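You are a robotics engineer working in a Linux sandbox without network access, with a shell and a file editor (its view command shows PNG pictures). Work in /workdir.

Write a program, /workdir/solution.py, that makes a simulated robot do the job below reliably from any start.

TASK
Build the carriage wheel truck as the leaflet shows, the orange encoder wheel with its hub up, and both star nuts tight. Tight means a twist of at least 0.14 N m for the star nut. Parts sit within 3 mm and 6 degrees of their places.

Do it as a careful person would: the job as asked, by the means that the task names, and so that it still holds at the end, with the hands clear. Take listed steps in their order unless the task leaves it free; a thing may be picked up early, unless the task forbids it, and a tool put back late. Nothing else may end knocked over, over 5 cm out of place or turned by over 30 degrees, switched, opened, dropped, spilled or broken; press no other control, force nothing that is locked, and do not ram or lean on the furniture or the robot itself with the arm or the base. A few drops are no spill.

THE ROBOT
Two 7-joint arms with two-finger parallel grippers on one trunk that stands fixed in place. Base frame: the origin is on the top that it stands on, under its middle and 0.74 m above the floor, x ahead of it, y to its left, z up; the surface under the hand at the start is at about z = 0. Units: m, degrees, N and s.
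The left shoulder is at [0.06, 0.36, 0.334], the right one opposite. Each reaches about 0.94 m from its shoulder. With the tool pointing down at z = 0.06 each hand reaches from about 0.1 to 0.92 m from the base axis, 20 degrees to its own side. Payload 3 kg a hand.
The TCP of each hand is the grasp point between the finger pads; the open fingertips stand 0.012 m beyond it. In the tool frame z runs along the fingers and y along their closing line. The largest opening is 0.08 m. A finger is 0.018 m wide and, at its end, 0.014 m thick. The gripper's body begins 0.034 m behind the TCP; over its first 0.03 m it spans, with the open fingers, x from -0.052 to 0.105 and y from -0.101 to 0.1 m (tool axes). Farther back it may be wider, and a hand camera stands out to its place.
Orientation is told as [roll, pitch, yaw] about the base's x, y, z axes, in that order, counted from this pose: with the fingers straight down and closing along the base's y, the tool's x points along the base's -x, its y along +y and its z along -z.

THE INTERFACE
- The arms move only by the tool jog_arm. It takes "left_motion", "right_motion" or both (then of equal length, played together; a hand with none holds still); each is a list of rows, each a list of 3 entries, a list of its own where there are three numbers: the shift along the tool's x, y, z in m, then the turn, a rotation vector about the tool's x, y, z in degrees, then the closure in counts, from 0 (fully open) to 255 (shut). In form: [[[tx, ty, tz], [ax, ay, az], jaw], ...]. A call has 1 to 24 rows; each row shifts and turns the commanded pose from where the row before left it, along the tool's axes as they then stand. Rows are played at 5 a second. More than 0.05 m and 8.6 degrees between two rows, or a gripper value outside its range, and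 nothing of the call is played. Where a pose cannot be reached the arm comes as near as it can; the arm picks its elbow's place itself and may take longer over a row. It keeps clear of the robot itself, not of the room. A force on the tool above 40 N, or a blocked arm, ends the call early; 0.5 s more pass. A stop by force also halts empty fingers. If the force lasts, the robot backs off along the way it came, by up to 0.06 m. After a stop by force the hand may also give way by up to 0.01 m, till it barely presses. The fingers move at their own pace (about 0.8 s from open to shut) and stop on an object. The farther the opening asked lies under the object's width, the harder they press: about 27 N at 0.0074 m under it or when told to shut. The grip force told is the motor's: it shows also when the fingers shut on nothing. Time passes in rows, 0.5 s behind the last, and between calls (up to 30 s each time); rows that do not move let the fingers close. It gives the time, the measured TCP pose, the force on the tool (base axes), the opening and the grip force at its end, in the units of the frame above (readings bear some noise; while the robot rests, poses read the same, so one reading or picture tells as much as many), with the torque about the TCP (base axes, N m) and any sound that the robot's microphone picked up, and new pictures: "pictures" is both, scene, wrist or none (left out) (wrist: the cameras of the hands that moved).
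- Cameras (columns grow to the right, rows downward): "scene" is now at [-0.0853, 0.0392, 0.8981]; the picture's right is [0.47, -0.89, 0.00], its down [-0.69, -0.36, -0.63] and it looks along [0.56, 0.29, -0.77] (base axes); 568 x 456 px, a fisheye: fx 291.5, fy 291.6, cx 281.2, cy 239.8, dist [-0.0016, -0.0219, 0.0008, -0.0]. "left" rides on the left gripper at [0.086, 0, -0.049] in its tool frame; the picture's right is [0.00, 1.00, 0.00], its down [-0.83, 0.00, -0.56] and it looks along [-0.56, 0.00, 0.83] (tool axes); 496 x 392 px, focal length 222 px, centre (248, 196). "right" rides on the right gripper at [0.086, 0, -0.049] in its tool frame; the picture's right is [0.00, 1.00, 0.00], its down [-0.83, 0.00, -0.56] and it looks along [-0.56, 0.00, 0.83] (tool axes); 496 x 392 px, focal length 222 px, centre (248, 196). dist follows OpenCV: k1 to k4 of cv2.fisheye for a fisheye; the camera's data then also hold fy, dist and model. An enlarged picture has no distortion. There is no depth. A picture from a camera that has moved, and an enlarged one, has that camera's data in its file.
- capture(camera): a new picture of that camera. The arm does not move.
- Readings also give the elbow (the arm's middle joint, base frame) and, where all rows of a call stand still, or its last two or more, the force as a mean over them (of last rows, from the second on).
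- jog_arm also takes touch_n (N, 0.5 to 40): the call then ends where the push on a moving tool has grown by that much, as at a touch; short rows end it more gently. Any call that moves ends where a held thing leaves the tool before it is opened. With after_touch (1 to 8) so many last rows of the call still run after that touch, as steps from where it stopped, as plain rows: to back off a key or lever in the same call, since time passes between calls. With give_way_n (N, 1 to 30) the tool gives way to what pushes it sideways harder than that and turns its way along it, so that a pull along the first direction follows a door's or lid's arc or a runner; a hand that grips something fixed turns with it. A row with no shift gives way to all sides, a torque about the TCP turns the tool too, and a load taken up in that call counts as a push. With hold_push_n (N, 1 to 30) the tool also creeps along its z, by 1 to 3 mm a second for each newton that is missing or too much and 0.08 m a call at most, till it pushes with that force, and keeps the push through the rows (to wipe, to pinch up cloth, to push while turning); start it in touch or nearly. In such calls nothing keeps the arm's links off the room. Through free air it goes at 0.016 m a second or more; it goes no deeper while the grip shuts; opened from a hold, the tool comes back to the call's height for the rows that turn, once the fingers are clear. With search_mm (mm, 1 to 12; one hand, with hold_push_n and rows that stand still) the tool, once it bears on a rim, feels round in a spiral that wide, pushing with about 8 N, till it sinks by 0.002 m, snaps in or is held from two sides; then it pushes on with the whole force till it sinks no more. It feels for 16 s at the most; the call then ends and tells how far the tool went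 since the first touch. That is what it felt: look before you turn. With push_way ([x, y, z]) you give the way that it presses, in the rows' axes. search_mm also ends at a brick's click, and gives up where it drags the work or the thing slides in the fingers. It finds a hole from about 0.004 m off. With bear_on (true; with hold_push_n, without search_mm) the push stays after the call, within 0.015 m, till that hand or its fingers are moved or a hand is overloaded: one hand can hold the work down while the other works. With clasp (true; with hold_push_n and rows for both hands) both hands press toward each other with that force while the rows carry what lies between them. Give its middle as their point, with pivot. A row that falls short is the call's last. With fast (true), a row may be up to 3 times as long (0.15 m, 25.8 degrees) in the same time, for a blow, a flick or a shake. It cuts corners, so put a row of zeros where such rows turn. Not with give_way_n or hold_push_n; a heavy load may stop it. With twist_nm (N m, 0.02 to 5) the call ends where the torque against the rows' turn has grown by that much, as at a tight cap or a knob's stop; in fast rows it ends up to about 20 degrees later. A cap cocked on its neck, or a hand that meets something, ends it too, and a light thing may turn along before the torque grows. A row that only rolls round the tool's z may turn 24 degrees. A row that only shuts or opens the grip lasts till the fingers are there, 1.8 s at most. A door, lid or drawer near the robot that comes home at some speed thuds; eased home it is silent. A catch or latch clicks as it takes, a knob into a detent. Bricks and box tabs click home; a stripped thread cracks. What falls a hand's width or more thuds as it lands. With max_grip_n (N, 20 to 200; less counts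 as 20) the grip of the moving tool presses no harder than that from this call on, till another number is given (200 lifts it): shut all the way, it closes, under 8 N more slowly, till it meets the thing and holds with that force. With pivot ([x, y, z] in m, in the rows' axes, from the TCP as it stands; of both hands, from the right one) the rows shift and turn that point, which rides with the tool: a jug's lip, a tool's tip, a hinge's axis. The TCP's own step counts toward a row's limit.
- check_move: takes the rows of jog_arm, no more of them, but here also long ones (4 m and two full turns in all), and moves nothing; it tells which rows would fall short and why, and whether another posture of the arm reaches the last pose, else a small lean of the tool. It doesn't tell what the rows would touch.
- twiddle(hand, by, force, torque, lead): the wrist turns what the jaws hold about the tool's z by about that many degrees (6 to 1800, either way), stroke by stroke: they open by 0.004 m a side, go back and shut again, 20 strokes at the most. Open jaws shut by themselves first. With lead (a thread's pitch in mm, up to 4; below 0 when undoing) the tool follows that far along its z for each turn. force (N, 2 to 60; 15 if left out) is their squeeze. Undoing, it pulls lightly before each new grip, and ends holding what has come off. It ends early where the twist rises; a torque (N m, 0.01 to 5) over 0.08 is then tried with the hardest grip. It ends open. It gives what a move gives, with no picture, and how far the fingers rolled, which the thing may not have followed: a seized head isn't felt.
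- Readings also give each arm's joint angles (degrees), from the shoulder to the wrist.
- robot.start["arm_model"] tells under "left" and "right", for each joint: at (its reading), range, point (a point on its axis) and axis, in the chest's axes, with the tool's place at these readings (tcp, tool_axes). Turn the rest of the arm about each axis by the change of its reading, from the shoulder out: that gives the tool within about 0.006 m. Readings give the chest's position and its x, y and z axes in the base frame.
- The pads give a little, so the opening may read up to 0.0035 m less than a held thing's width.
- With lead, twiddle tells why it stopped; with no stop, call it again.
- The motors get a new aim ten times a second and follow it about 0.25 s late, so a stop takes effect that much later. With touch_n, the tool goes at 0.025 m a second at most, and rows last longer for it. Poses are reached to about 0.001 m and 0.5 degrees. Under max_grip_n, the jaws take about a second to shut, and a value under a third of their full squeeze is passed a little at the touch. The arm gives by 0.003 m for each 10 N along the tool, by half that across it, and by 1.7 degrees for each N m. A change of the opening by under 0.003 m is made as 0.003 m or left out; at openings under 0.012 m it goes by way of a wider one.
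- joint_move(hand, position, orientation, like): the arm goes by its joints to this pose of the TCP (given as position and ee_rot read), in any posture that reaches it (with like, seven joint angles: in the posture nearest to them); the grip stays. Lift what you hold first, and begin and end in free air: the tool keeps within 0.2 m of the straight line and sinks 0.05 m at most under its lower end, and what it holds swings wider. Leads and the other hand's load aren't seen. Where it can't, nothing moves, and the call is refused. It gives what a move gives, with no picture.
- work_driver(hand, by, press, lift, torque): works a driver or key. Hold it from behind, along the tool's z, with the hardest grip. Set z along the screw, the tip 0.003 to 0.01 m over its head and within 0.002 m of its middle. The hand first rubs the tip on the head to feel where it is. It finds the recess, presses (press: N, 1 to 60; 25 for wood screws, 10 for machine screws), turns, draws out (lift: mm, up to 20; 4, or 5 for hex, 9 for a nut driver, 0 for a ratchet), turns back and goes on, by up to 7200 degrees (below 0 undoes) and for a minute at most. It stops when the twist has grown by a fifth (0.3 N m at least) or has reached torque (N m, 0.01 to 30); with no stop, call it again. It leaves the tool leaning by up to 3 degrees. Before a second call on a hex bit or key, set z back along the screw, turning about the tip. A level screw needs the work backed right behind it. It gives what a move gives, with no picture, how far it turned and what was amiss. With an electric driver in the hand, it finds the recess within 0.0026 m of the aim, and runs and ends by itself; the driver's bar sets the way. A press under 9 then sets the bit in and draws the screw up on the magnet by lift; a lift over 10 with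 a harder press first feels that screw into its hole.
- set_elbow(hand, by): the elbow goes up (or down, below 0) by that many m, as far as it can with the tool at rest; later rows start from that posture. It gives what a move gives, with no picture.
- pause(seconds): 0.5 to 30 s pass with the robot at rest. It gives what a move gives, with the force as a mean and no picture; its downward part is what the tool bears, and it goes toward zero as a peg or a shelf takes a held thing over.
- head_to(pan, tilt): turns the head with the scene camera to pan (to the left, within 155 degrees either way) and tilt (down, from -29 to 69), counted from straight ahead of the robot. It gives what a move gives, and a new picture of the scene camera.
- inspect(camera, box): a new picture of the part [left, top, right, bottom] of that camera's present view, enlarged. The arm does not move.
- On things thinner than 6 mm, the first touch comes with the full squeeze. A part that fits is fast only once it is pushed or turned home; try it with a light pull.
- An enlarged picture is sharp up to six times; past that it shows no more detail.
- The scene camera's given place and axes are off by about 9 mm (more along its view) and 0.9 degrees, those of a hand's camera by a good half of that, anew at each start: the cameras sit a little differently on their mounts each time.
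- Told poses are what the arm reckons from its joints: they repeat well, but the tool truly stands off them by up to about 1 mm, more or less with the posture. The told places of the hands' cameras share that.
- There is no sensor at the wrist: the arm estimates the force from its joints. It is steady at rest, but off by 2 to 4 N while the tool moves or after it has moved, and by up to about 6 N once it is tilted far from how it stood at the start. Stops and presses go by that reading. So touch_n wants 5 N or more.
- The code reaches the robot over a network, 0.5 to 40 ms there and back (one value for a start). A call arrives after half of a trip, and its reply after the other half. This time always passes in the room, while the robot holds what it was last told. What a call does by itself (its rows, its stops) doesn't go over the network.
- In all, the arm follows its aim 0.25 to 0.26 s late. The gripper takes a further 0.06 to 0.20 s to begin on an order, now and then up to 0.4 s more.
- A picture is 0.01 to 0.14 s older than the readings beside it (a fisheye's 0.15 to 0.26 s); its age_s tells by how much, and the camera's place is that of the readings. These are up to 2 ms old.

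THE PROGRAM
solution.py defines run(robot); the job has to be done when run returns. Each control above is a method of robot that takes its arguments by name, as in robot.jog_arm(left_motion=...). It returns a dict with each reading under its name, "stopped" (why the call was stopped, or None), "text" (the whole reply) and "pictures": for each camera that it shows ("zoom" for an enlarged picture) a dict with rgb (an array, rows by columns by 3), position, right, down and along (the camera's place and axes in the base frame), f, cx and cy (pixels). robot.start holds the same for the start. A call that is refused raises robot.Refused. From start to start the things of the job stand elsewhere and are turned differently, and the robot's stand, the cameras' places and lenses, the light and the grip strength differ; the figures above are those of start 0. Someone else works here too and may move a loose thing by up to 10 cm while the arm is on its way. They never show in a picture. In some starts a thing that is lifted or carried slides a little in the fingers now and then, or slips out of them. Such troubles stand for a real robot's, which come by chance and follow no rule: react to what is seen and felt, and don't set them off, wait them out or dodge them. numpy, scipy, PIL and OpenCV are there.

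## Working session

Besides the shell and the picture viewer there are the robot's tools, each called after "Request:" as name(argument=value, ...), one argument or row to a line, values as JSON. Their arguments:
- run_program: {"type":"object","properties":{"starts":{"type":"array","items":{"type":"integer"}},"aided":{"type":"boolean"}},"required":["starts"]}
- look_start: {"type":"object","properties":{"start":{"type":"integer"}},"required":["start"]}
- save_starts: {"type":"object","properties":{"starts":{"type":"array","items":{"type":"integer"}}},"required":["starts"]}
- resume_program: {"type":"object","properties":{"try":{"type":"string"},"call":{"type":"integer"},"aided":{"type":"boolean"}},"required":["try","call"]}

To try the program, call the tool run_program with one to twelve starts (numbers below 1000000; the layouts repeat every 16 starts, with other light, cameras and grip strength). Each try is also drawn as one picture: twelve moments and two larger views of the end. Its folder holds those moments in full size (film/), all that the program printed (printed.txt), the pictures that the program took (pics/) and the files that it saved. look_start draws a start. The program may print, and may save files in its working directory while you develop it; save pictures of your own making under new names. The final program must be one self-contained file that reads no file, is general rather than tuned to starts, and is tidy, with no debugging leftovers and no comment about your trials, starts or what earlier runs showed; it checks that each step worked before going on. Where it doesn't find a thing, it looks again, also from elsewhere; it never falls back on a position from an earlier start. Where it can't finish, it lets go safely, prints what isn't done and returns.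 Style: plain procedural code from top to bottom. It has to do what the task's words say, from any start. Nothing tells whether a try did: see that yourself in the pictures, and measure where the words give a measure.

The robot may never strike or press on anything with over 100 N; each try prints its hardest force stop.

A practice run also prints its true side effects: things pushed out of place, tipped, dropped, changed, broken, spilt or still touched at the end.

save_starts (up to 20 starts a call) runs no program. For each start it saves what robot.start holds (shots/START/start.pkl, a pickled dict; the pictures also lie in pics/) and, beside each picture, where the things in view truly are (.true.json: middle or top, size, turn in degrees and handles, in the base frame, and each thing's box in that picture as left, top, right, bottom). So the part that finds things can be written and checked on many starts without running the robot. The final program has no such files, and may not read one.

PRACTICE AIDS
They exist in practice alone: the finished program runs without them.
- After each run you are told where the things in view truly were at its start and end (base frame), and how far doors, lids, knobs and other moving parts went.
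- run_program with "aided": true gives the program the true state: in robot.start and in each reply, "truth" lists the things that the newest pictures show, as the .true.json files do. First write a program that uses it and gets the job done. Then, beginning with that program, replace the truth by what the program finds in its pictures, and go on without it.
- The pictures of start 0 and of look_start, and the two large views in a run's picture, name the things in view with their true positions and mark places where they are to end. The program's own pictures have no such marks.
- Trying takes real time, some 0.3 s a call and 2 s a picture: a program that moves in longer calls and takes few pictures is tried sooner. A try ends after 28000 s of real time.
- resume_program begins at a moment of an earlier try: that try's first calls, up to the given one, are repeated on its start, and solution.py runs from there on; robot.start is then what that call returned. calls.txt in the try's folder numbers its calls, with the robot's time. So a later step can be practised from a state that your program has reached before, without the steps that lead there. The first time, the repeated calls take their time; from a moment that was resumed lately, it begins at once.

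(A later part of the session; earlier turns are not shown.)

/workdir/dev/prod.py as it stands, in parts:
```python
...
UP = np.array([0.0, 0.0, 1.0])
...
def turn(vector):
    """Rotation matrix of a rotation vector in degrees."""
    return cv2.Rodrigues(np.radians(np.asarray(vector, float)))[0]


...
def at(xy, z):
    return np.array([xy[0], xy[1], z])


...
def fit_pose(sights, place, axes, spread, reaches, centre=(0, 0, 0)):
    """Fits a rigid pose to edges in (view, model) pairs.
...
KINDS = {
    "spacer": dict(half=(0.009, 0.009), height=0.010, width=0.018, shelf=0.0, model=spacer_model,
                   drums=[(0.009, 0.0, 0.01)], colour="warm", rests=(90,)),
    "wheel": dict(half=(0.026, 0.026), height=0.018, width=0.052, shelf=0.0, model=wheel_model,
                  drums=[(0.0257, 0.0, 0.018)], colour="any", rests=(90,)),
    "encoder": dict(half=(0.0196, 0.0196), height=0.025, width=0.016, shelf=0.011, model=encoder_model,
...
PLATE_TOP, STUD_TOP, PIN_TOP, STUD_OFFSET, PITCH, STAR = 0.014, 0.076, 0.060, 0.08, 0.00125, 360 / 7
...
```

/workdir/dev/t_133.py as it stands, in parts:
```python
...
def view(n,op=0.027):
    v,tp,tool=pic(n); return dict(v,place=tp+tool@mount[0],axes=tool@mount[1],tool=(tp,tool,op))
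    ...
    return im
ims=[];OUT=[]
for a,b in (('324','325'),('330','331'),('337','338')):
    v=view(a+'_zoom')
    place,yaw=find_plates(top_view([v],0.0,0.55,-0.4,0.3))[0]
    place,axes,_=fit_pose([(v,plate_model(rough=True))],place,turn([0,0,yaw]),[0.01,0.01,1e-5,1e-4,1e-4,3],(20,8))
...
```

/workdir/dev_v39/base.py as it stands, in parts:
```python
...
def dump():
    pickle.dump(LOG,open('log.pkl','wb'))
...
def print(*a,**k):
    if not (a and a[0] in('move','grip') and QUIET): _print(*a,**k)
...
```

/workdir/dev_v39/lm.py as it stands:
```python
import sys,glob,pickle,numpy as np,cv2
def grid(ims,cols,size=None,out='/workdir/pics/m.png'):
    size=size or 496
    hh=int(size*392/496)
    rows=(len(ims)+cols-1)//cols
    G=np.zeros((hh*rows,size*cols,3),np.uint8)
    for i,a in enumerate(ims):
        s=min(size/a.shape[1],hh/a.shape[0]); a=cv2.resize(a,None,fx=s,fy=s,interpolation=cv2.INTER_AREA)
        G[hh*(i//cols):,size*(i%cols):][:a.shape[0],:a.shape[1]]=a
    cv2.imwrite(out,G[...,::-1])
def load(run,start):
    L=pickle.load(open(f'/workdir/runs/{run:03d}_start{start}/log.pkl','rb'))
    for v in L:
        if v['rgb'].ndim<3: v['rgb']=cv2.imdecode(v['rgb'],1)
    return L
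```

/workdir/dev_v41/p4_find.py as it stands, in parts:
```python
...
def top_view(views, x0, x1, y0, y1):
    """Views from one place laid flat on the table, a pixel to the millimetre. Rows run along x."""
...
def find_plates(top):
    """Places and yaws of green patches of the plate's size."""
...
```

View /workdir/pics/m.png

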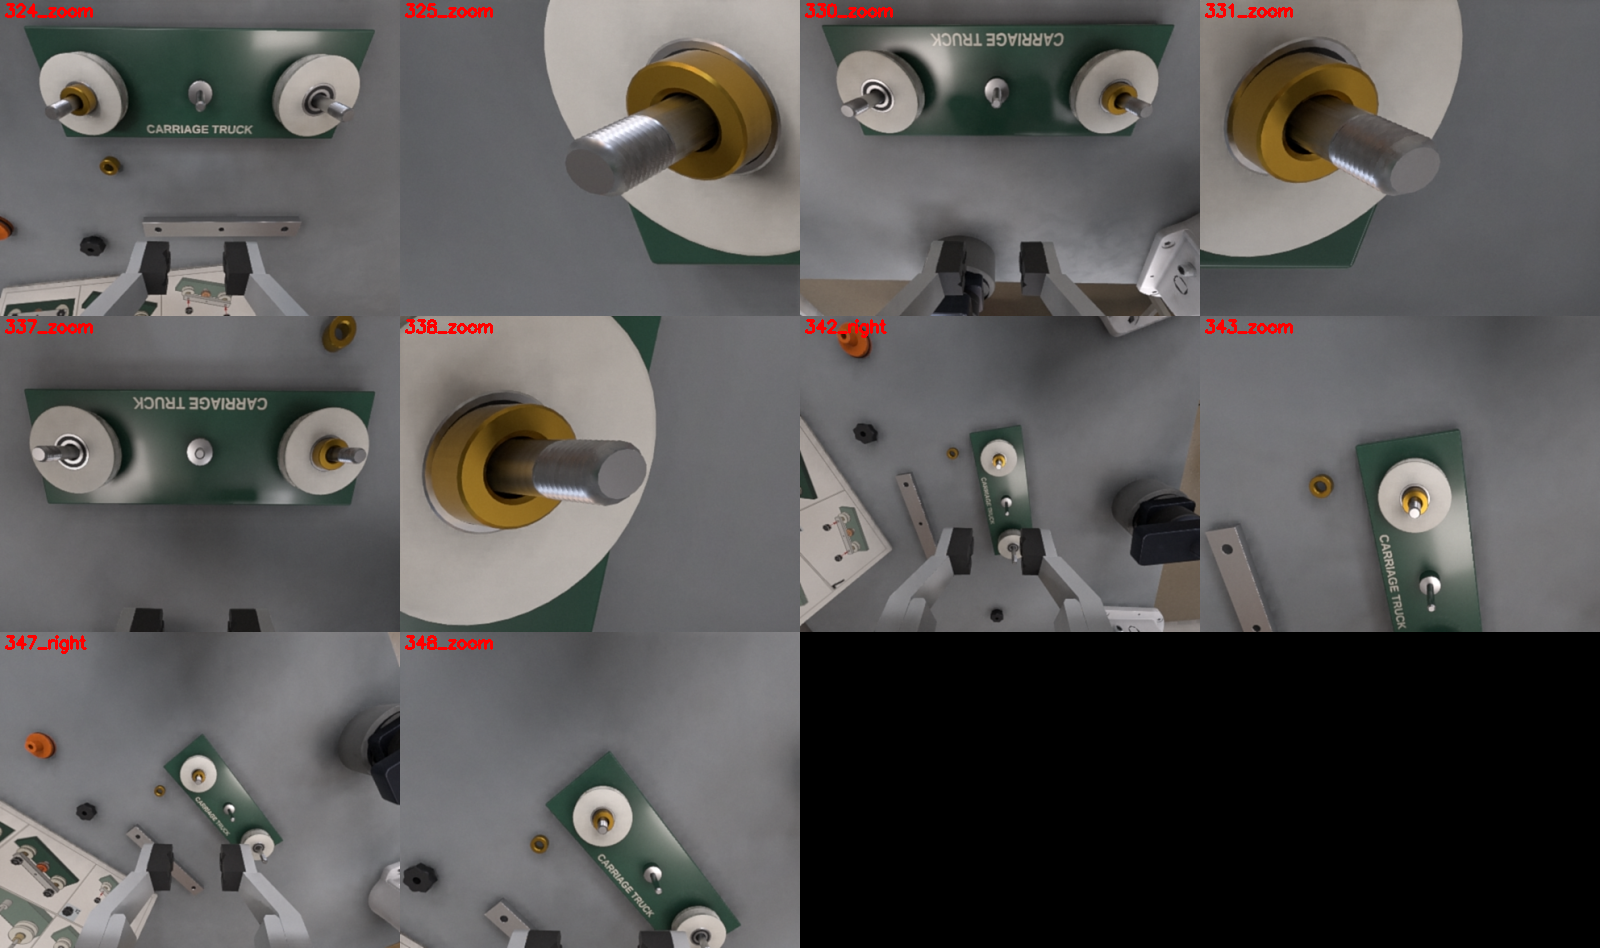

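```bash
cd /workdir/dev; export OMP_NUM_THREADS=1; cat p4_find.py; cat ../runs/051_start133/pics/324_zoom.json; python3 - <<'E'
import re
s=open('t_133.py').read()
s=s.replace("place,yaw=find_plates(top_view([v],0.0,0.55,-0.4,0.3))[0]","place,yaw=P0")
s=s.replace("ims=[];OUT=[]","ims=[];OUT=[]\nP0=find_plates(top_view([view('026_zoom')],0.0,0.55,-0.4,0.3))[0];print(P0)")
open('t_133.py','w').write(s)
E
python3 t_133.py
```

```text
# ---------------------------------------------------------------- finding things in a top view

def top_view(views, x0, x1, y0, y1):
    """Views from one place laid flat on the table, a pixel to the millimetre. Rows run along x."""
    x, y = np.meshgrid(np.arange(x0, x1, 0.001), np.arange(y0, y1, 0.001), indexing="ij")
    points = np.stack([x, y, 0 * x + 0.01], -1)
    rgb, seen = np.zeros(points.shape, np.uint8), np.zeros(x.shape, bool)
    for view in views:
        pixels = project(view, points).astype(np.float32)
        shown = inside(view, pixels, 1) & ~hidden_by_fingers(view, points.reshape(-1, 3)).reshape(x.shape)
        shown &= np.hypot(x - view["place"][0], y - view["place"][1]) < 1.5 * view["place"][2]
        rgb[shown] = cv2.remap(view["rgb"], pixels - 0.5, None, cv2.INTER_LINEAR)[shown]
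        seen |= shown
    logs = np.log(rgb.astype(np.float32) + 8)
    logs -= np.median(logs[seen], 0) if seen.any() else 0
    logs[~seen] = 0
    r, g, b = np.moveaxis(logs, -1, 0)
    return dict(corner=np.array([x0, y0]), eye=views[0]["place"], seen=seen,
                light=(r + g + b) / 3, red=r - g, yellow=g - b)


def ring_mean(image, inner, outer):
    radius = np.hypot(*np.mgrid[-outer:outer + 1, -outer:outer + 1])
    kernel = ((radius >= inner) & (radius <= outer)).astype(np.float32)
    return cv2.filter2D(image, -1, kernel / kernel.sum(), borderType=cv2.BORDER_REPLICATE)


def shifted(image, distance, angle):
    """At each pixel, the image's value that far off in that direction."""
    shift = np.array([[1, 0, -distance * np.sin(np.radians(angle))], [0, 1, -distance * np.cos(np.radians(angle))]])
    return cv2.warpAffine(image, shift, image.shape[::-1], borderMode=cv2.BORDER_REPLICATE)


def round_about(image, radius, patch=5):
    """Eight samples on a circle round each pixel, in rising order."""
    smooth = cv2.blur(image, (patch, patch))
    return np.sort([shifted(smooth, radius, angle) for angle in range(0, 360, 45)], 0)


def likeness(top, kind):
    """How much each pixel looks like the middle of a round part. 1 is just enough."""
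    light, red, yellow = top["light"], top["red"], top["yellow"]
    if kind == "encoder":
        return (ring_mean(red, 0, 16) - np.maximum(0, round_about(red, 36)[5])) / 0.4
    if kind == "wheel":
        face = round_about(light, 17, 3)[1]
        return np.minimum((face - ring_mean(light, 0, 9)) / 0.25, (face - round_about(light, 37)[5]) / 0.12)
    if kind == "nut":
        return (ring_mean(-light - np.abs(red) - np.abs(yellow), 0, 13) + round_about(light, 26)[1]) / 0.35
    brass = yellow - np.maximum(0, 1.5 * (red - 0.6 * yellow)) - np.maximum(0, -2 * red)
    return (ring_mean(brass, 0, 9) - np.maximum(0, round_about(yellow * (red > -0.15), 22)[5])) / 0.25


def find_parts(top, fallen_wheel):
    """Everything that looks like a part, each kind with the likeliest first.

    fallen_wheel: a wheel may stand on its rim, so that any small light patch counts as a doubtful one.
    """
    found, light = [], top["light"]

    def take_peaks(kind, score, radius, free, yaws=None):
        for _ in range(30):
            row, column = np.unravel_index((score * free).argmax(), score.shape)
            if score[row, column] * free[row, column] < 1:
                break
            place = at(top["corner"] + np.array([row, column]) / 1000, 0.0)
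            found.append(new_part(kind, place, 0.0 if yaws is None else yaws[row, column], score[row, column]))
            cv2.circle(free, (int(column), int(row)), radius, 0, -1)

    free = top["seen"].astype(np.float32)
    for kind, radius in (("encoder", 30), ("wheel", 34), ("nut", 24), ("spacer", 16)):
        take_peaks(kind, likeness(top, kind), radius, free)
    hole = free * cv2.dilate(round_about(light, 8, 3)[1] - ring_mean(light, 0, 3), np.ones((3, 3)))
    best, yaws = np.zeros(free.shape), np.zeros(free.shape)
    for yaw in range(180):
        three = np.minimum(hole, np.minimum(shifted(hole, 80, yaw), shifted(hole, -80, yaw))) / 0.3
        yaws[three > best] = yaw
        best = np.maximum(best, three)
    take_peaks("bar", best, 100, free.copy(), yaws)
    if fallen_wheel:
        patch = ring_mean(light, 0, 9) - round_about(light, 42)[6] + np.minimum(0, round_about(top["red"], 25)[3])
        take_peaks("wheel", 1 + 0.4 * np.tanh(patch - 0.12), 34, free)
    return found


def find_plates(top):
    """Places and yaws of green patches of the plate's size."""
    green = cv2.morphologyEx((cv2.blur(top["red"], (3, 3)) < -0.2).astype(np.uint8), cv2.MORPH_OPEN, np.ones((3, 3)))
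    green = cv2.morphologyEx(green, cv2.MORPH_CLOSE, cv2.getStructuringElement(cv2.MORPH_ELLIPSE, (41, 41)))
    found = []
    for outline in cv2.findContours(green, cv2.RETR_EXTERNAL, cv2.CHAIN_APPROX_SIMPLE)[0]:
        corners = cv2.boxPoints(cv2.minAreaRect(outline))[:, ::-1] / 1000
        short, long = sorted(np.diff(corners[:3], axis=0), key=np.linalg.norm)
        if 0.215 < np.linalg.norm(long) < 0.27 and 0.065 < np.linalg.norm(short) < 0.105:
            found.append((at(top["corner"] + corners.mean(0), 0.0), bearing(long)))
    return found


def find_leaflet(top):
    """The middle of the leaflet's lower edge and the way that it faces away: a long step up to white paper."""
    light = cv2.resize(top["light"], None, fx=0.5, fy=0.5, interpolation=cv2.INTER_AREA)
    middle = np.array(light.shape[::-1]) / 2
    best = 0.6, None
    for yaw in range(-40, 41):
        spin = cv2.getRotationMatrix2D(tuple(middle), -yaw, 1)
        level = cv2.warpAffine(light, spin, light.shape[::-1], borderMode=cv2.BORDER_REPLICATE)
        step = np.minimum(level[14:] - level[:-14], level[10:-4] - level[6:-8]) / 0.2
        score = cv2.blur(step.clip(-1, 1), (210, 1), borderType=cv2.BORDER_CONSTANT)
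        row, column = np.unravel_index(score.argmax(), score.shape)
        if score.max() > best[0]:
            pixel = cv2.invertAffineTransform(spin) @ [column, row + 7, 1]
            best = score.max(), (at(top["corner"] + pixel[::-1] / 500, 0.0), yaw)
    return best[1]


def behind_leaflet(leaflet, eye, place):
    """Whether the leaflet's face hides a place on the table from an eye."""
    if leaflet is None:
        return False
    axes = turn([0, 0, leaflet[1]]) @ turn([0, 20, 0])
    eye, place = (eye - leaflet[0]) @ axes, (place - leaflet[0]) @ axes
    if place[0] < -0.005 or eye[0] > 0:
        return False
    return abs(eye[1] + (place[1] - eye[1]) * eye[0] / (eye[0] - place[0])) < 0.225
{"position": [0.2043, -0.0535, 0.1854], "right": [-0.0217, 0.9998, 0.0043], "down": [0.8261, 0.0154, 0.5633], "along": [0.5631, 0.0157, -0.8262], "f": 252.9, "cx": 248.6, "cy": 223.3, "age_s": 0.078}cal 1.0 [ 1.81 -1.89  2.27]
(array([ 0.24, -0.05,  0.  ]), np.float32(91.032234))
plate [239.23 -51.15   1.16] 91.02398699048848 0.625
[np.float64(0.37), np.float64(0.04), np.float64(0.04), np.float64(0.19), np.float64(0.15), np.float64(0.03), np.float64(0.09), np.float64(0.05), np.float64(0.03), np.float64(0.03), np.float64(0.03), np.float64(0.01), np.float64(0.0), np.float64(0.0), np.float64(0.0), np.float64(0.0), np.float64(0.0), np.float64(0.0)]
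[ 0.11  0.3  -0.92]
plate [240.61 -50.22   1.23] 91.02967358052281 0.4513888888888889
[np.float64(0.34), np.float64(0.07), np.float64(0.06), np.float64(0.05), np.float64(0.23), np.float64(0.22), np.float64(0.08), np.float64(0.04), np.float64(0.04), np.float64(0.04), np.float64(0.02), np.float64(0.02), np.float64(0.02), np.float64(0.0), np.float64(0.0), np.float64(0.0), np.float64(0.0), np.float64(0.0)]
[-0.12  0.14 -0.58]
plate [240.31 -49.89   1.09] 91.04332830017482 0.5416666666666666
[np.float64(0.28), np.float64(0.11), np.float64(0.04), np.float64(0.17), np.float64(0.21), np.float64(0.21), np.float64(0.08), np.float64(0.03), np.float64(0.04), np.float64(0.05), np.float64(0.02), np.float64(0.03), np.float64(0.02), np.float64(0.01), np.float64(0.0), np.float64(0.0), np.float64(0.0), np.float64(0.0)]
[ 0.21 -0.   -0.57]
```

View /workdir/pics/m.png

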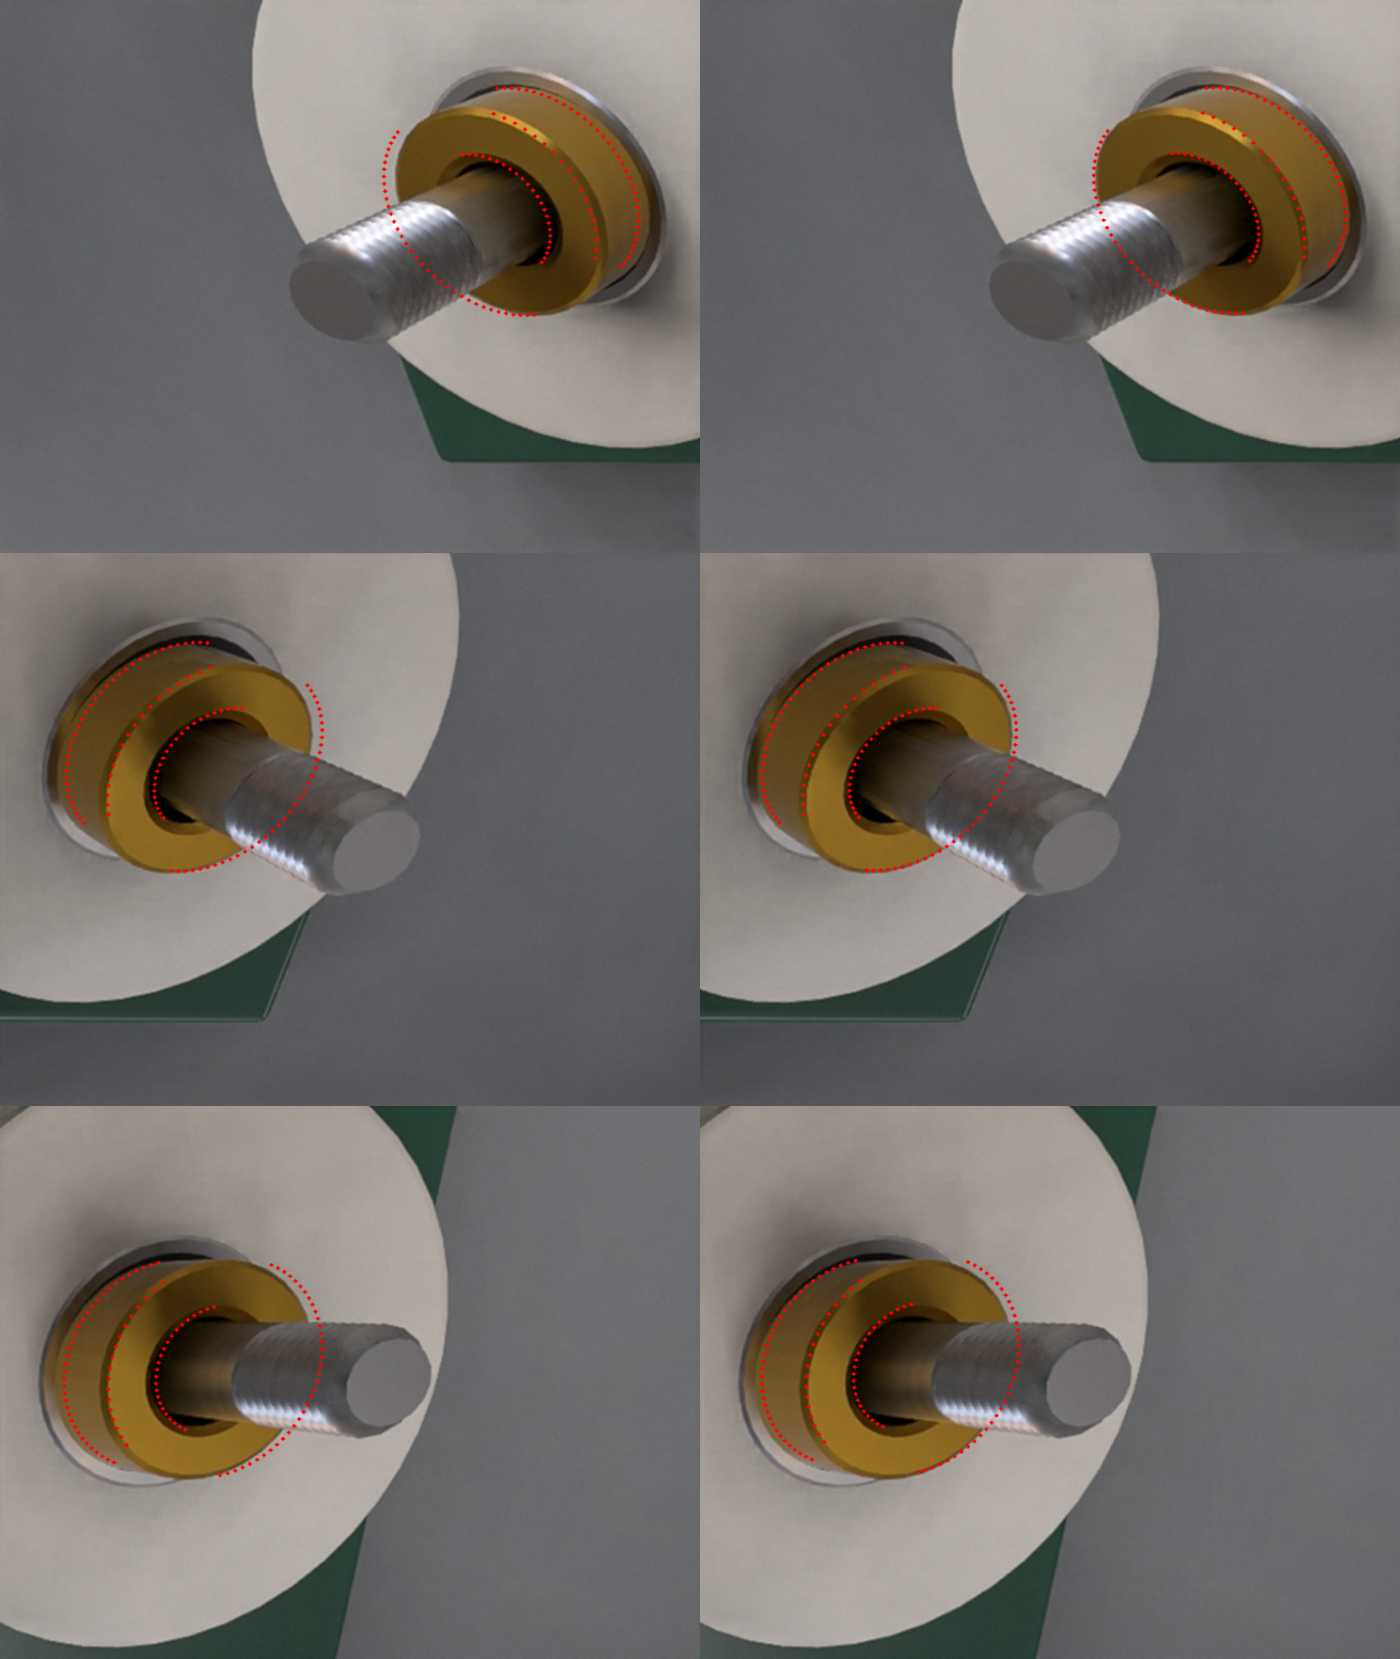

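```bash
cd /workdir/dev; export OMP_NUM_THREADS=1; cat > t_seat0.py <<'E'
exec(open('prod.py').read())
from lm import *
import re,os
OUT=[]
for f in sorted(glob.glob('/workdir/runs/*/dbg.txt')):
    run,start=map(int,re.findall(r'(\d+)_start(\d+)',f)[0])
    if run not in (27,29,30,31,34,35,36,37,46): continue
    L=pickle.load(open(f.replace('dbg.txt','log.pkl'),'rb')); 
    lines=open(f).read().split('\n'); nth=-1; cur=None; last=None
    for l in lines:
        m=re.search(r' seat (\w+) (\S+) v(\d+) sh (\S+)',l)
        if not m: continue
        v=L[int(m[3])]; kind=m[1]
        place,yaw=v['plate']; ax=turn([0,0,yaw])
        zs={'spacer':(0.014,0.042),'wheel':(0.024,),'encoder':(0.026,),'bar':(0.052,),'nut':(0.062,)}[kind]
        p0=v['fits'][0][0]
        cands=[(at(place+s*0.08*ax[:,0],place[2]+z),z) for z in zs for s in (-1,0,1)]
        seat,z=min(cands,key=lambda c:np.linalg.norm(c[0]-p0))
        OUT.append(dict({k:v[k] for k in ('rgb','f','cx','cy','place','axes','tool')},seat=seat,yaw=yaw,kind=kind,z=z,name=f'{run}:{start}:{m[3]}',h=None if m[2]=='None' else float(m[2])/1000,sh=float(m[4])))
pickle.dump(OUT,open('/tmp/seats.pkl','wb')); print(len(OUT))
no=[o for o in OUT if o['h'] is None]
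print([(o['name'],o['kind'],o['z'],o['sh']) for o in no])
grid([cv2.imdecode(o['rgb'],1) if o['rgb'].ndim<3 else o['rgb'] for o in no],4,350)
E
grep -n "def seat_place" -A6 prod.py; python3 t_seat0.py
```

```text
748:def seat_place(seat):
749-    """Where the underside of a part belongs."""
750-    place, yaw = WORLD["plate"]
751-    return place + turn([0, 0, yaw]) @ [seat["stud"] * STUD_OFFSET, 0, seat["z"]]
752-
753-
754-def support(place):
825
[('27:36:27', 'spacer', 0.014, 0.05), ('29:37:200', 'nut', 0.062, 0.34), ('30:36:83', 'spacer', 0.042, 0.25), ('31:51:38', 'spacer', 0.014, 0.04), ('31:51:40', 'spacer', 0.014, 0.03), ('31:51:42', 'spacer', 0.014, 0.04), ('31:54:97', 'spacer', 0.042, 0.03), ('31:54:99', 'spacer', 0.042, 0.03), ('31:54:101', 'spacer', 0.042, 0.02), ('31:54:116', 'spacer', 0.042, 0.04), ('31:54:118', 'spacer', 0.042, 0.02), ('31:54:120', 'spacer', 0.042, 0.02)]
```

View /workdir/pics/m.png

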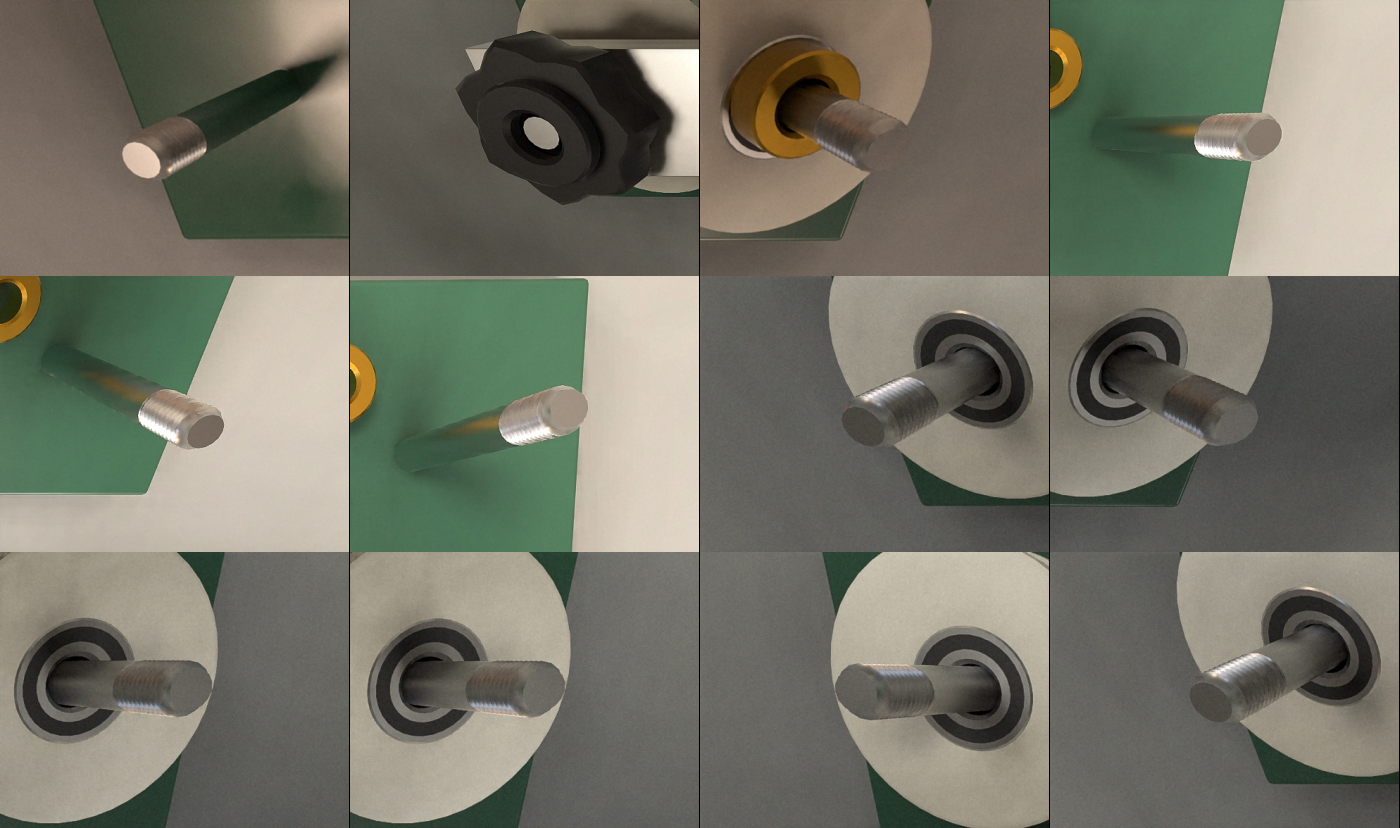

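```bash
cd /workdir/dev; export OMP_NUM_THREADS=1; cat > t_seat.py <<'E'
exec(open('prod.py').read())
from lm import *
import time,collections
np.set_printoptions(suppress=True,precision=2,linewidth=200)
D=pickle.load(open('/tmp/seats.pkl','rb'))+pickle.load(open('/tmp/s133.pkl','rb'))
for o in D:
    if o['name']=='30:36:83': o['h']=0.0
def grid_fit(v,kind,place,yaw,z0,low,spread,reach):
    spins=np.arange(0,51,8.5) if kind=='nut' else [0]
    fits=[fit_pose([(v,KINDS[kind]['model'])],place+z*UP,turn([0,0,yaw+s]),spread,reach) for z in np.arange(low,STUD_TOP-z0+0.002,0.002) for s in spins]
    b,_,sh=max(fits,key=lambda f:f[2]-2*(f[0][2]-place[2]))
    return b[2]-place[2],sh
V=dict(A=lambda *a:grid_fit(*a,0,[0.0004,0.0004,0.001,0.3,0.3,4],(6,3)),
       B=lambda *a:grid_fit(*a,-0.004,[0.0004,0.0004,0.001,0.3,0.3,4],(6,3)),
       C=lambda *a:grid_fit(*a,-0.004,[0.0004,0.0004,0.001,0.3,0.3,4],(14,6,3)),
       D=lambda *a:grid_fit(*a,-0.004,[0.0007,0.0007,0.001,0.3,0.3,4],(14,6,3)))
if __name__=='__main__':
  rng=np.random.default_rng(0)
  S=[o for o in D if o['h'] is None or o.get('sh',0)<0.6]
  for k in KINDS:
    c=[o for o in D if o['kind']==k and o['h'] is not None and o.get('sh',0)>=0.6]; S+=[c[i] for i in rng.choice(len(c),25 if k=='spacer' else 14,replace=False)]
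  for name in sys.argv[1:]:
    rng=np.random.default_rng(1);R=collections.defaultdict(list);t=time.time()
    for o in S:
        v=dict(o); 
        if v['rgb'].ndim<3: v['rgb']=cv2.imdecode(v['rgb'],1)
        for rep in range(2):
            a=rng.uniform(0,6.3); e=rep*np.array([0.0009*np.cos(a),0.0009*np.sin(a),rng.uniform(-0.001,0.001)])
            h,sh=V[name](v,o['kind'],o['seat']+e,o['yaw'],o['z'])
            R[o['kind'],o['h'] is None,rep].append((sh,(h-(o['h'] or 0))*1000))
    print(name,'%.2f s each'%((time.time()-t)/len(S)/2))
    for k in sorted(R):
        r=np.array(R[k]); print('  ',k,len(r),'share',np.percentile(r[:,0],[0,10,50,100]),'dh',np.percentile(r[:,1],[0,50,100]))
E
(python3 t_seat.py A C > /tmp/o1 &  python3 t_seat.py B D > /tmp/o2; wait); cat /tmp/o1 /tmp/o2
```

```text
A 0.33 s each
   ('bar', False, 0) 14 share [0.78 0.78 0.81 0.87] dh [-0.11  0.    0.04]
   ('bar', False, 1) 14 share [0.75 0.77 0.8  0.88] dh [-2.57  0.14  1.54]
   ('encoder', False, 0) 14 share [0.8  0.82 0.83 0.86] dh [-0.03  0.01  0.03]
   ('encoder', False, 1) 14 share [0.8  0.8  0.83 0.86] dh [-0.81  0.35  1.82]
   ('nut', False, 0) 17 share [0.4  0.5  0.74 0.94] dh [-0.32 -0.01  0.1 ]
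   ('nut', False, 1) 17 share [0.2  0.35 0.71 0.91] dh [-0.76  0.38  2.05]
   ('nut', True, 0) 1 share [0.33 0.33 0.33 0.33] dh [-0.64 -0.64 -0.64]
   ('nut', True, 1) 1 share [0.23 0.23 0.23 0.23] dh [0.07 0.07 0.07]
   ('spacer', False, 0) 40 share [0.25 0.42 0.7  0.88] dh [-0.92 -0.03  6.88]
   ('spacer', False, 1) 40 share [0.11 0.24 0.68 0.88] dh [-1.11  0.03  7.76]
   ('spacer', True, 0) 10 share [0.   0.   0.   0.04] dh [ 0.    0.23 15.49]
   ('spacer', True, 1) 10 share [0.   0.   0.   0.03] dh [-0.28  0.   12.52]
   ('wheel', False, 0) 14 share [0.77 0.81 0.85 0.91] dh [-0.03  0.    0.  ]
   ('wheel', False, 1) 14 share [0.59 0.79 0.85 0.89] dh [-0.58  0.2   1.2 ]
C 0.58 s each
   ('bar', False, 0) 14 share [0.8  0.8  0.84 0.88] dh [-3.13 -0.36  0.28]
   ('bar', False, 1) 14 share [0.77 0.78 0.8  0.88] dh [-3.75 -0.11  1.35]
   ('encoder', False, 0) 14 share [0.8  0.82 0.83 0.86] dh [-1.03 -0.21  0.5 ]
   ('encoder', False, 1) 14 share [0.8  0.81 0.83 0.86] dh [-1.52  0.69  2.98]
   ('nut', False, 0) 17 share [0.59 0.69 0.77 0.94] dh [-3.69 -0.2   0.02]
   ('nut', False, 1) 17 share [0.58 0.66 0.73 0.94] dh [-3.7   0.14  1.06]
   ('nut', True, 0) 1 share [0.52 0.52 0.52 0.52] dh [-4.08 -4.08 -4.08]
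   ('nut', True, 1) 1 share [0.52 0.52 0.52 0.52] dh [-4.5 -4.5 -4.5]
   ('spacer', False, 0) 40 share [0.49 0.53 0.74 0.89] dh [-1.33 -0.75  0.95]
   ('spacer', False, 1) 40 share [0.48 0.53 0.74 0.88] dh [-2.36 -0.64  1.52]
   ('spacer', True, 0) 10 share [0.   0.   0.   0.04] dh [-4.   -4.   -3.04]
   ('spacer', True, 1) 10 share [0.   0.   0.   0.06] dh [-4.   -3.69  0.09]
   ('wheel', False, 0) 14 share [0.8  0.82 0.86 0.91] dh [-1.   -0.21  0.5 ]
   ('wheel', False, 1) 14 share [0.78 0.84 0.86 0.9 ] dh [-1.25 -0.04  2.1 ]
B 0.38 s each
   ('bar', False, 0) 14 share [0.78 0.79 0.85 0.88] dh [-3.05 -0.3  -0.  ]
   ('bar', False, 1) 14 share [0.77 0.78 0.8  0.88] dh [-3.8  -0.77  1.54]
   ('encoder', False, 0) 14 share [0.8  0.82 0.83 0.86] dh [-0.7  -0.33  0.01]
   ('encoder', False, 1) 14 share [0.8  0.81 0.83 0.86] dh [-1.15  0.3   1.82]
   ('nut', False, 0) 17 share [0.56 0.67 0.74 0.94] dh [-3.77 -0.01  0.03]
   ('nut', False, 1) 17 share [0.26 0.53 0.71 0.91] dh [-3.8   0.35  1.38]
   ('nut', True, 0) 1 share [0.53 0.53 0.53 0.53] dh [-4.09 -4.09 -4.09]
   ('nut', True, 1) 1 share [0.47 0.47 0.47 0.47] dh [-4.47 -4.47 -4.47]
   ('spacer', False, 0) 40 share [0.48 0.56 0.74 0.88] dh [-1.61 -0.43  0.48]
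   ('spacer', False, 1) 40 share [0.25 0.54 0.71 0.88] dh [-2.72 -0.5   1.3 ]
   ('spacer', True, 0) 10 share [0.   0.   0.   0.04] dh [-4.   -3.99 15.49]
   ('spacer', True, 1) 10 share [0.   0.   0.   0.06] dh [-4.   -3.84  0.09]
   ('wheel', False, 0) 14 share [0.79 0.82 0.86 0.91] dh [-0.22 -0.1   0.  ]
   ('wheel', False, 1) 14 share [0.77 0.83 0.86 0.89] dh [-0.67  0.05  1.2 ]
D 0.59 s each
   ('bar', False, 0) 14 share [0.79 0.79 0.84 0.88] dh [-4.17 -0.68  0.43]
   ('bar', False, 1) 14 share [0.78 0.79 0.83 0.88] dh [-3.87 -0.93  0.43]
   ('encoder', False, 0) 14 share [0.8  0.81 0.83 0.85] dh [-1.07 -0.31  0.44]
   ('encoder', False, 1) 14 share [0.8  0.81 0.83 0.9 ] dh [-0.95  0.62  1.58]
   ('nut', False, 0) 17 share [0.6  0.7  0.78 0.94] dh [-3.73 -0.44 -0.11]
   ('nut', False, 1) 17 share [0.6  0.69 0.76 0.94] dh [-3.52  0.02  0.66]
   ('nut', True, 0) 1 share [0.52 0.52 0.52 0.52] dh [-4.17 -4.17 -4.17]
   ('nut', True, 1) 1 share [0.51 0.51 0.51 0.51] dh [-4.28 -4.28 -4.28]
   ('spacer', False, 0) 40 share [0.49 0.53 0.74 0.89] dh [-1.78 -0.84  1.11]
   ('spacer', False, 1) 40 share [0.49 0.53 0.74 0.89] dh [-2.14 -0.83  1.35]
   ('spacer', True, 0) 10 share [0.   0.   0.01 0.04] dh [-4.   -3.97 14.52]
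   ('spacer', True, 1) 10 share [0.   0.   0.01 0.06] dh [-4.   -3.57  8.25]
   ('wheel', False, 0) 14 share [0.77 0.83 0.86 0.91] dh [-1.06 -0.44  1.92]
   ('wheel', False, 1) 14 share [0.77 0.83 0.87 0.91] dh [-1.14 -0.07  3.34]
```

```bash
cd /workdir/dev; export OMP_NUM_THREADS=1; cat > t_seat2.py <<'E'
from t_seat import *
V['E']=lambda *a:grid_fit(*a,0,[0.0004,0.0004,0.001,0.3,0.3,4],(14,6,3))
V['F']=lambda *a:grid_fit(*a,-0.002,[0.0004,0.0004,0.001,0.3,0.3,4],(14,6,3))
def dec(o):
    v=dict(o)
    if v['rgb'].ndim<3: v['rgb']=cv2.imdecode(v['rgb'],1)
    return v
name=sys.argv[1]
rng=np.random.default_rng(0)
for kind in ('nut','spacer'):
  R=[]
  c=[o for o in D if o['kind']==kind and o['h'] is not None]
  c=sorted(c,key=lambda o:o.get('sh',0)); c=c[:30]+c[30::6]
  for o in c:
    a=rng.uniform(0,6.3); e=np.array([0.0007*np.cos(a),0.0007*np.sin(a),rng.uniform(-0.0007,0.0007)])
    for e in (0*e,e):
        h,sh=V[name](dec(o),kind,o['seat']+e,o['yaw'],o['z']); R.append((sh,(h-o['h'])*1000))
        if abs(h-o['h'])>0.002 or sh<0.45: print('  ',o['name'],kind,'was %.1f %.2f now %.1f %.2f'%(o['h']*1e3,o.get('sh',0),h*1e3,sh),e*1e3)
  R=np.array(R);print(name,kind,len(R),np.percentile(R[:,0],[0,5,50]),np.percentile(R[:,1],[0,5,50,95,100]))
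E
(python3 t_seat2.py E > /tmp/o1 &  python3 t_seat2.py F > /tmp/o2; wait); cat /tmp/o1 /tmp/o2
```

```text
   30:38:207 nut was -0.5 0.40 now -0.1 0.41 [-0. -0. -0.]
   30:38:207 nut was -0.5 0.40 now 0.6 0.39 [-0.45 -0.54 -0.32]
   29:37:202 nut was -0.7 0.42 now -0.8 0.41 [ 0.  0. -0.]
   29:37:202 nut was -0.7 0.42 now -0.5 0.43 [ 0.68  0.18 -0.68]
E nut 134 [0.39 0.63 0.72] [-1.37 -0.71 -0.03  0.57  1.18]
E spacer 148 [0.48 0.53 0.74] [-1.45 -0.81 -0.04  0.64  1.79]
   30:38:207 nut was -0.5 0.40 now -3.9 0.69 [-0. -0. -0.]
   30:38:207 nut was -0.5 0.40 now -3.3 0.68 [-0.45 -0.54 -0.32]
   29:37:202 nut was -0.7 0.42 now -4.2 0.69 [ 0.  0. -0.]
   29:37:202 nut was -0.7 0.42 now -3.0 0.44 [ 0.68  0.18 -0.68]
F nut 134 [0.44 0.65 0.73] [-3.5  -1.12 -0.15  0.48  0.86]
F spacer 148 [0.48 0.53 0.74] [-1.73 -1.14 -0.34  0.55  1.79]
```

```bash
cd /workdir/dev; export OMP_NUM_THREADS=1; cat > t_seat3.py <<'E'
from t_seat import *
V['E']=lambda *a:grid_fit(*a,0,[0.0004,0.0004,0.001,0.3,0.3,4],(14,6,3))
V['F']=lambda *a:grid_fit(*a,-0.002,[0.0004,0.0004,0.001,0.3,0.3,4],(14,6,3))
def dec(o):
    v=dict(o)
    if v['rgb'].ndim<3: v['rgb']=cv2.imdecode(v['rgb'],1)
    return v
name=sys.argv[1]
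rng=np.random.default_rng(0)
def neg(src,z,kind,z2,n=20):
    c=[o for o in D if o['kind']==src and o['z']==z and o['h'] is not None]; R=[]
    for i in rng.choice(len(c),n,replace=False):
        o=c[i]; p=o['seat']+(z2-z)*UP
        if src=='bar': p=p+0.08*turn([0,0,o['yaw']])[:,0]*rng.choice([-1,1])
        R.append(V[name](dec(o),kind,p,o['yaw'],z2)[1])
    print(name,'on',src,z,'seek',kind,np.percentile(R,[0,50,90,100]))
neg('spacer',0.014,'wheel',0.024); neg('wheel',0.024,'spacer',0.042); neg('bar',0.052,'nut',0.062); neg('encoder',0.026,'bar',0.052)
# plate views before the encoder / bar are on
for kind,z,src in (('encoder',0.026,'spacer'),('bar',0.052,'encoder')):
  R=[]
  for o in [o for o in D if o['kind']==src and o['z']>0.02 and o['name'].startswith(('46','36'))][:24]:
    r,s,i=map(int,o['name'].split(':')); v=pickle.load(open(f'/workdir/runs/{r:03d}_start{s}/log.pkl','rb'))[i]; pl=v['plate']
    v=dec(pickle.load(open(f'/workdir/runs/{r:03d}_start{s}/log.pkl','rb'))[i-1])
    R.append(V[name](v,kind,pl[0]+z*UP,pl[1],z)[1])
  print(name,'plate view seek',kind,np.percentile(R,[0,50,90,100]))
if name=='A': grid([dec(o)['rgb'] for o in D if o['name'] in ('30:38:207','29:37:202','29:37:200')],3,400)
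E
(python3 t_seat3.py A > /tmp/o1 &  python3 t_seat3.py E > /tmp/o2; wait); cat /tmp/o1 /tmp/o2
```

```text
A on spacer 0.014 seek wheel [0.07 0.11 0.18 0.26]
A on wheel 0.024 seek spacer [0.   0.04 0.09 0.1 ]
A on bar 0.052 seek nut [0.12 0.19 0.24 0.32]
A on encoder 0.026 seek bar [0.26 0.33 0.41 0.42]
A plate view seek encoder [0.03 0.09 0.23 0.27]
A plate view seek bar [0.31 0.39 0.45 0.5 ]
E on spacer 0.014 seek wheel [0.08 0.11 0.19 0.25]
E on wheel 0.024 seek spacer [0.   0.04 0.08 0.1 ]
E on bar 0.052 seek nut [0.12 0.19 0.24 0.32]
E on encoder 0.026 seek bar [0.26 0.35 0.42 0.47]
E plate view seek encoder [0.03 0.08 0.23 0.27]
E plate view seek bar [0.31 0.39 0.44 0.48]
```

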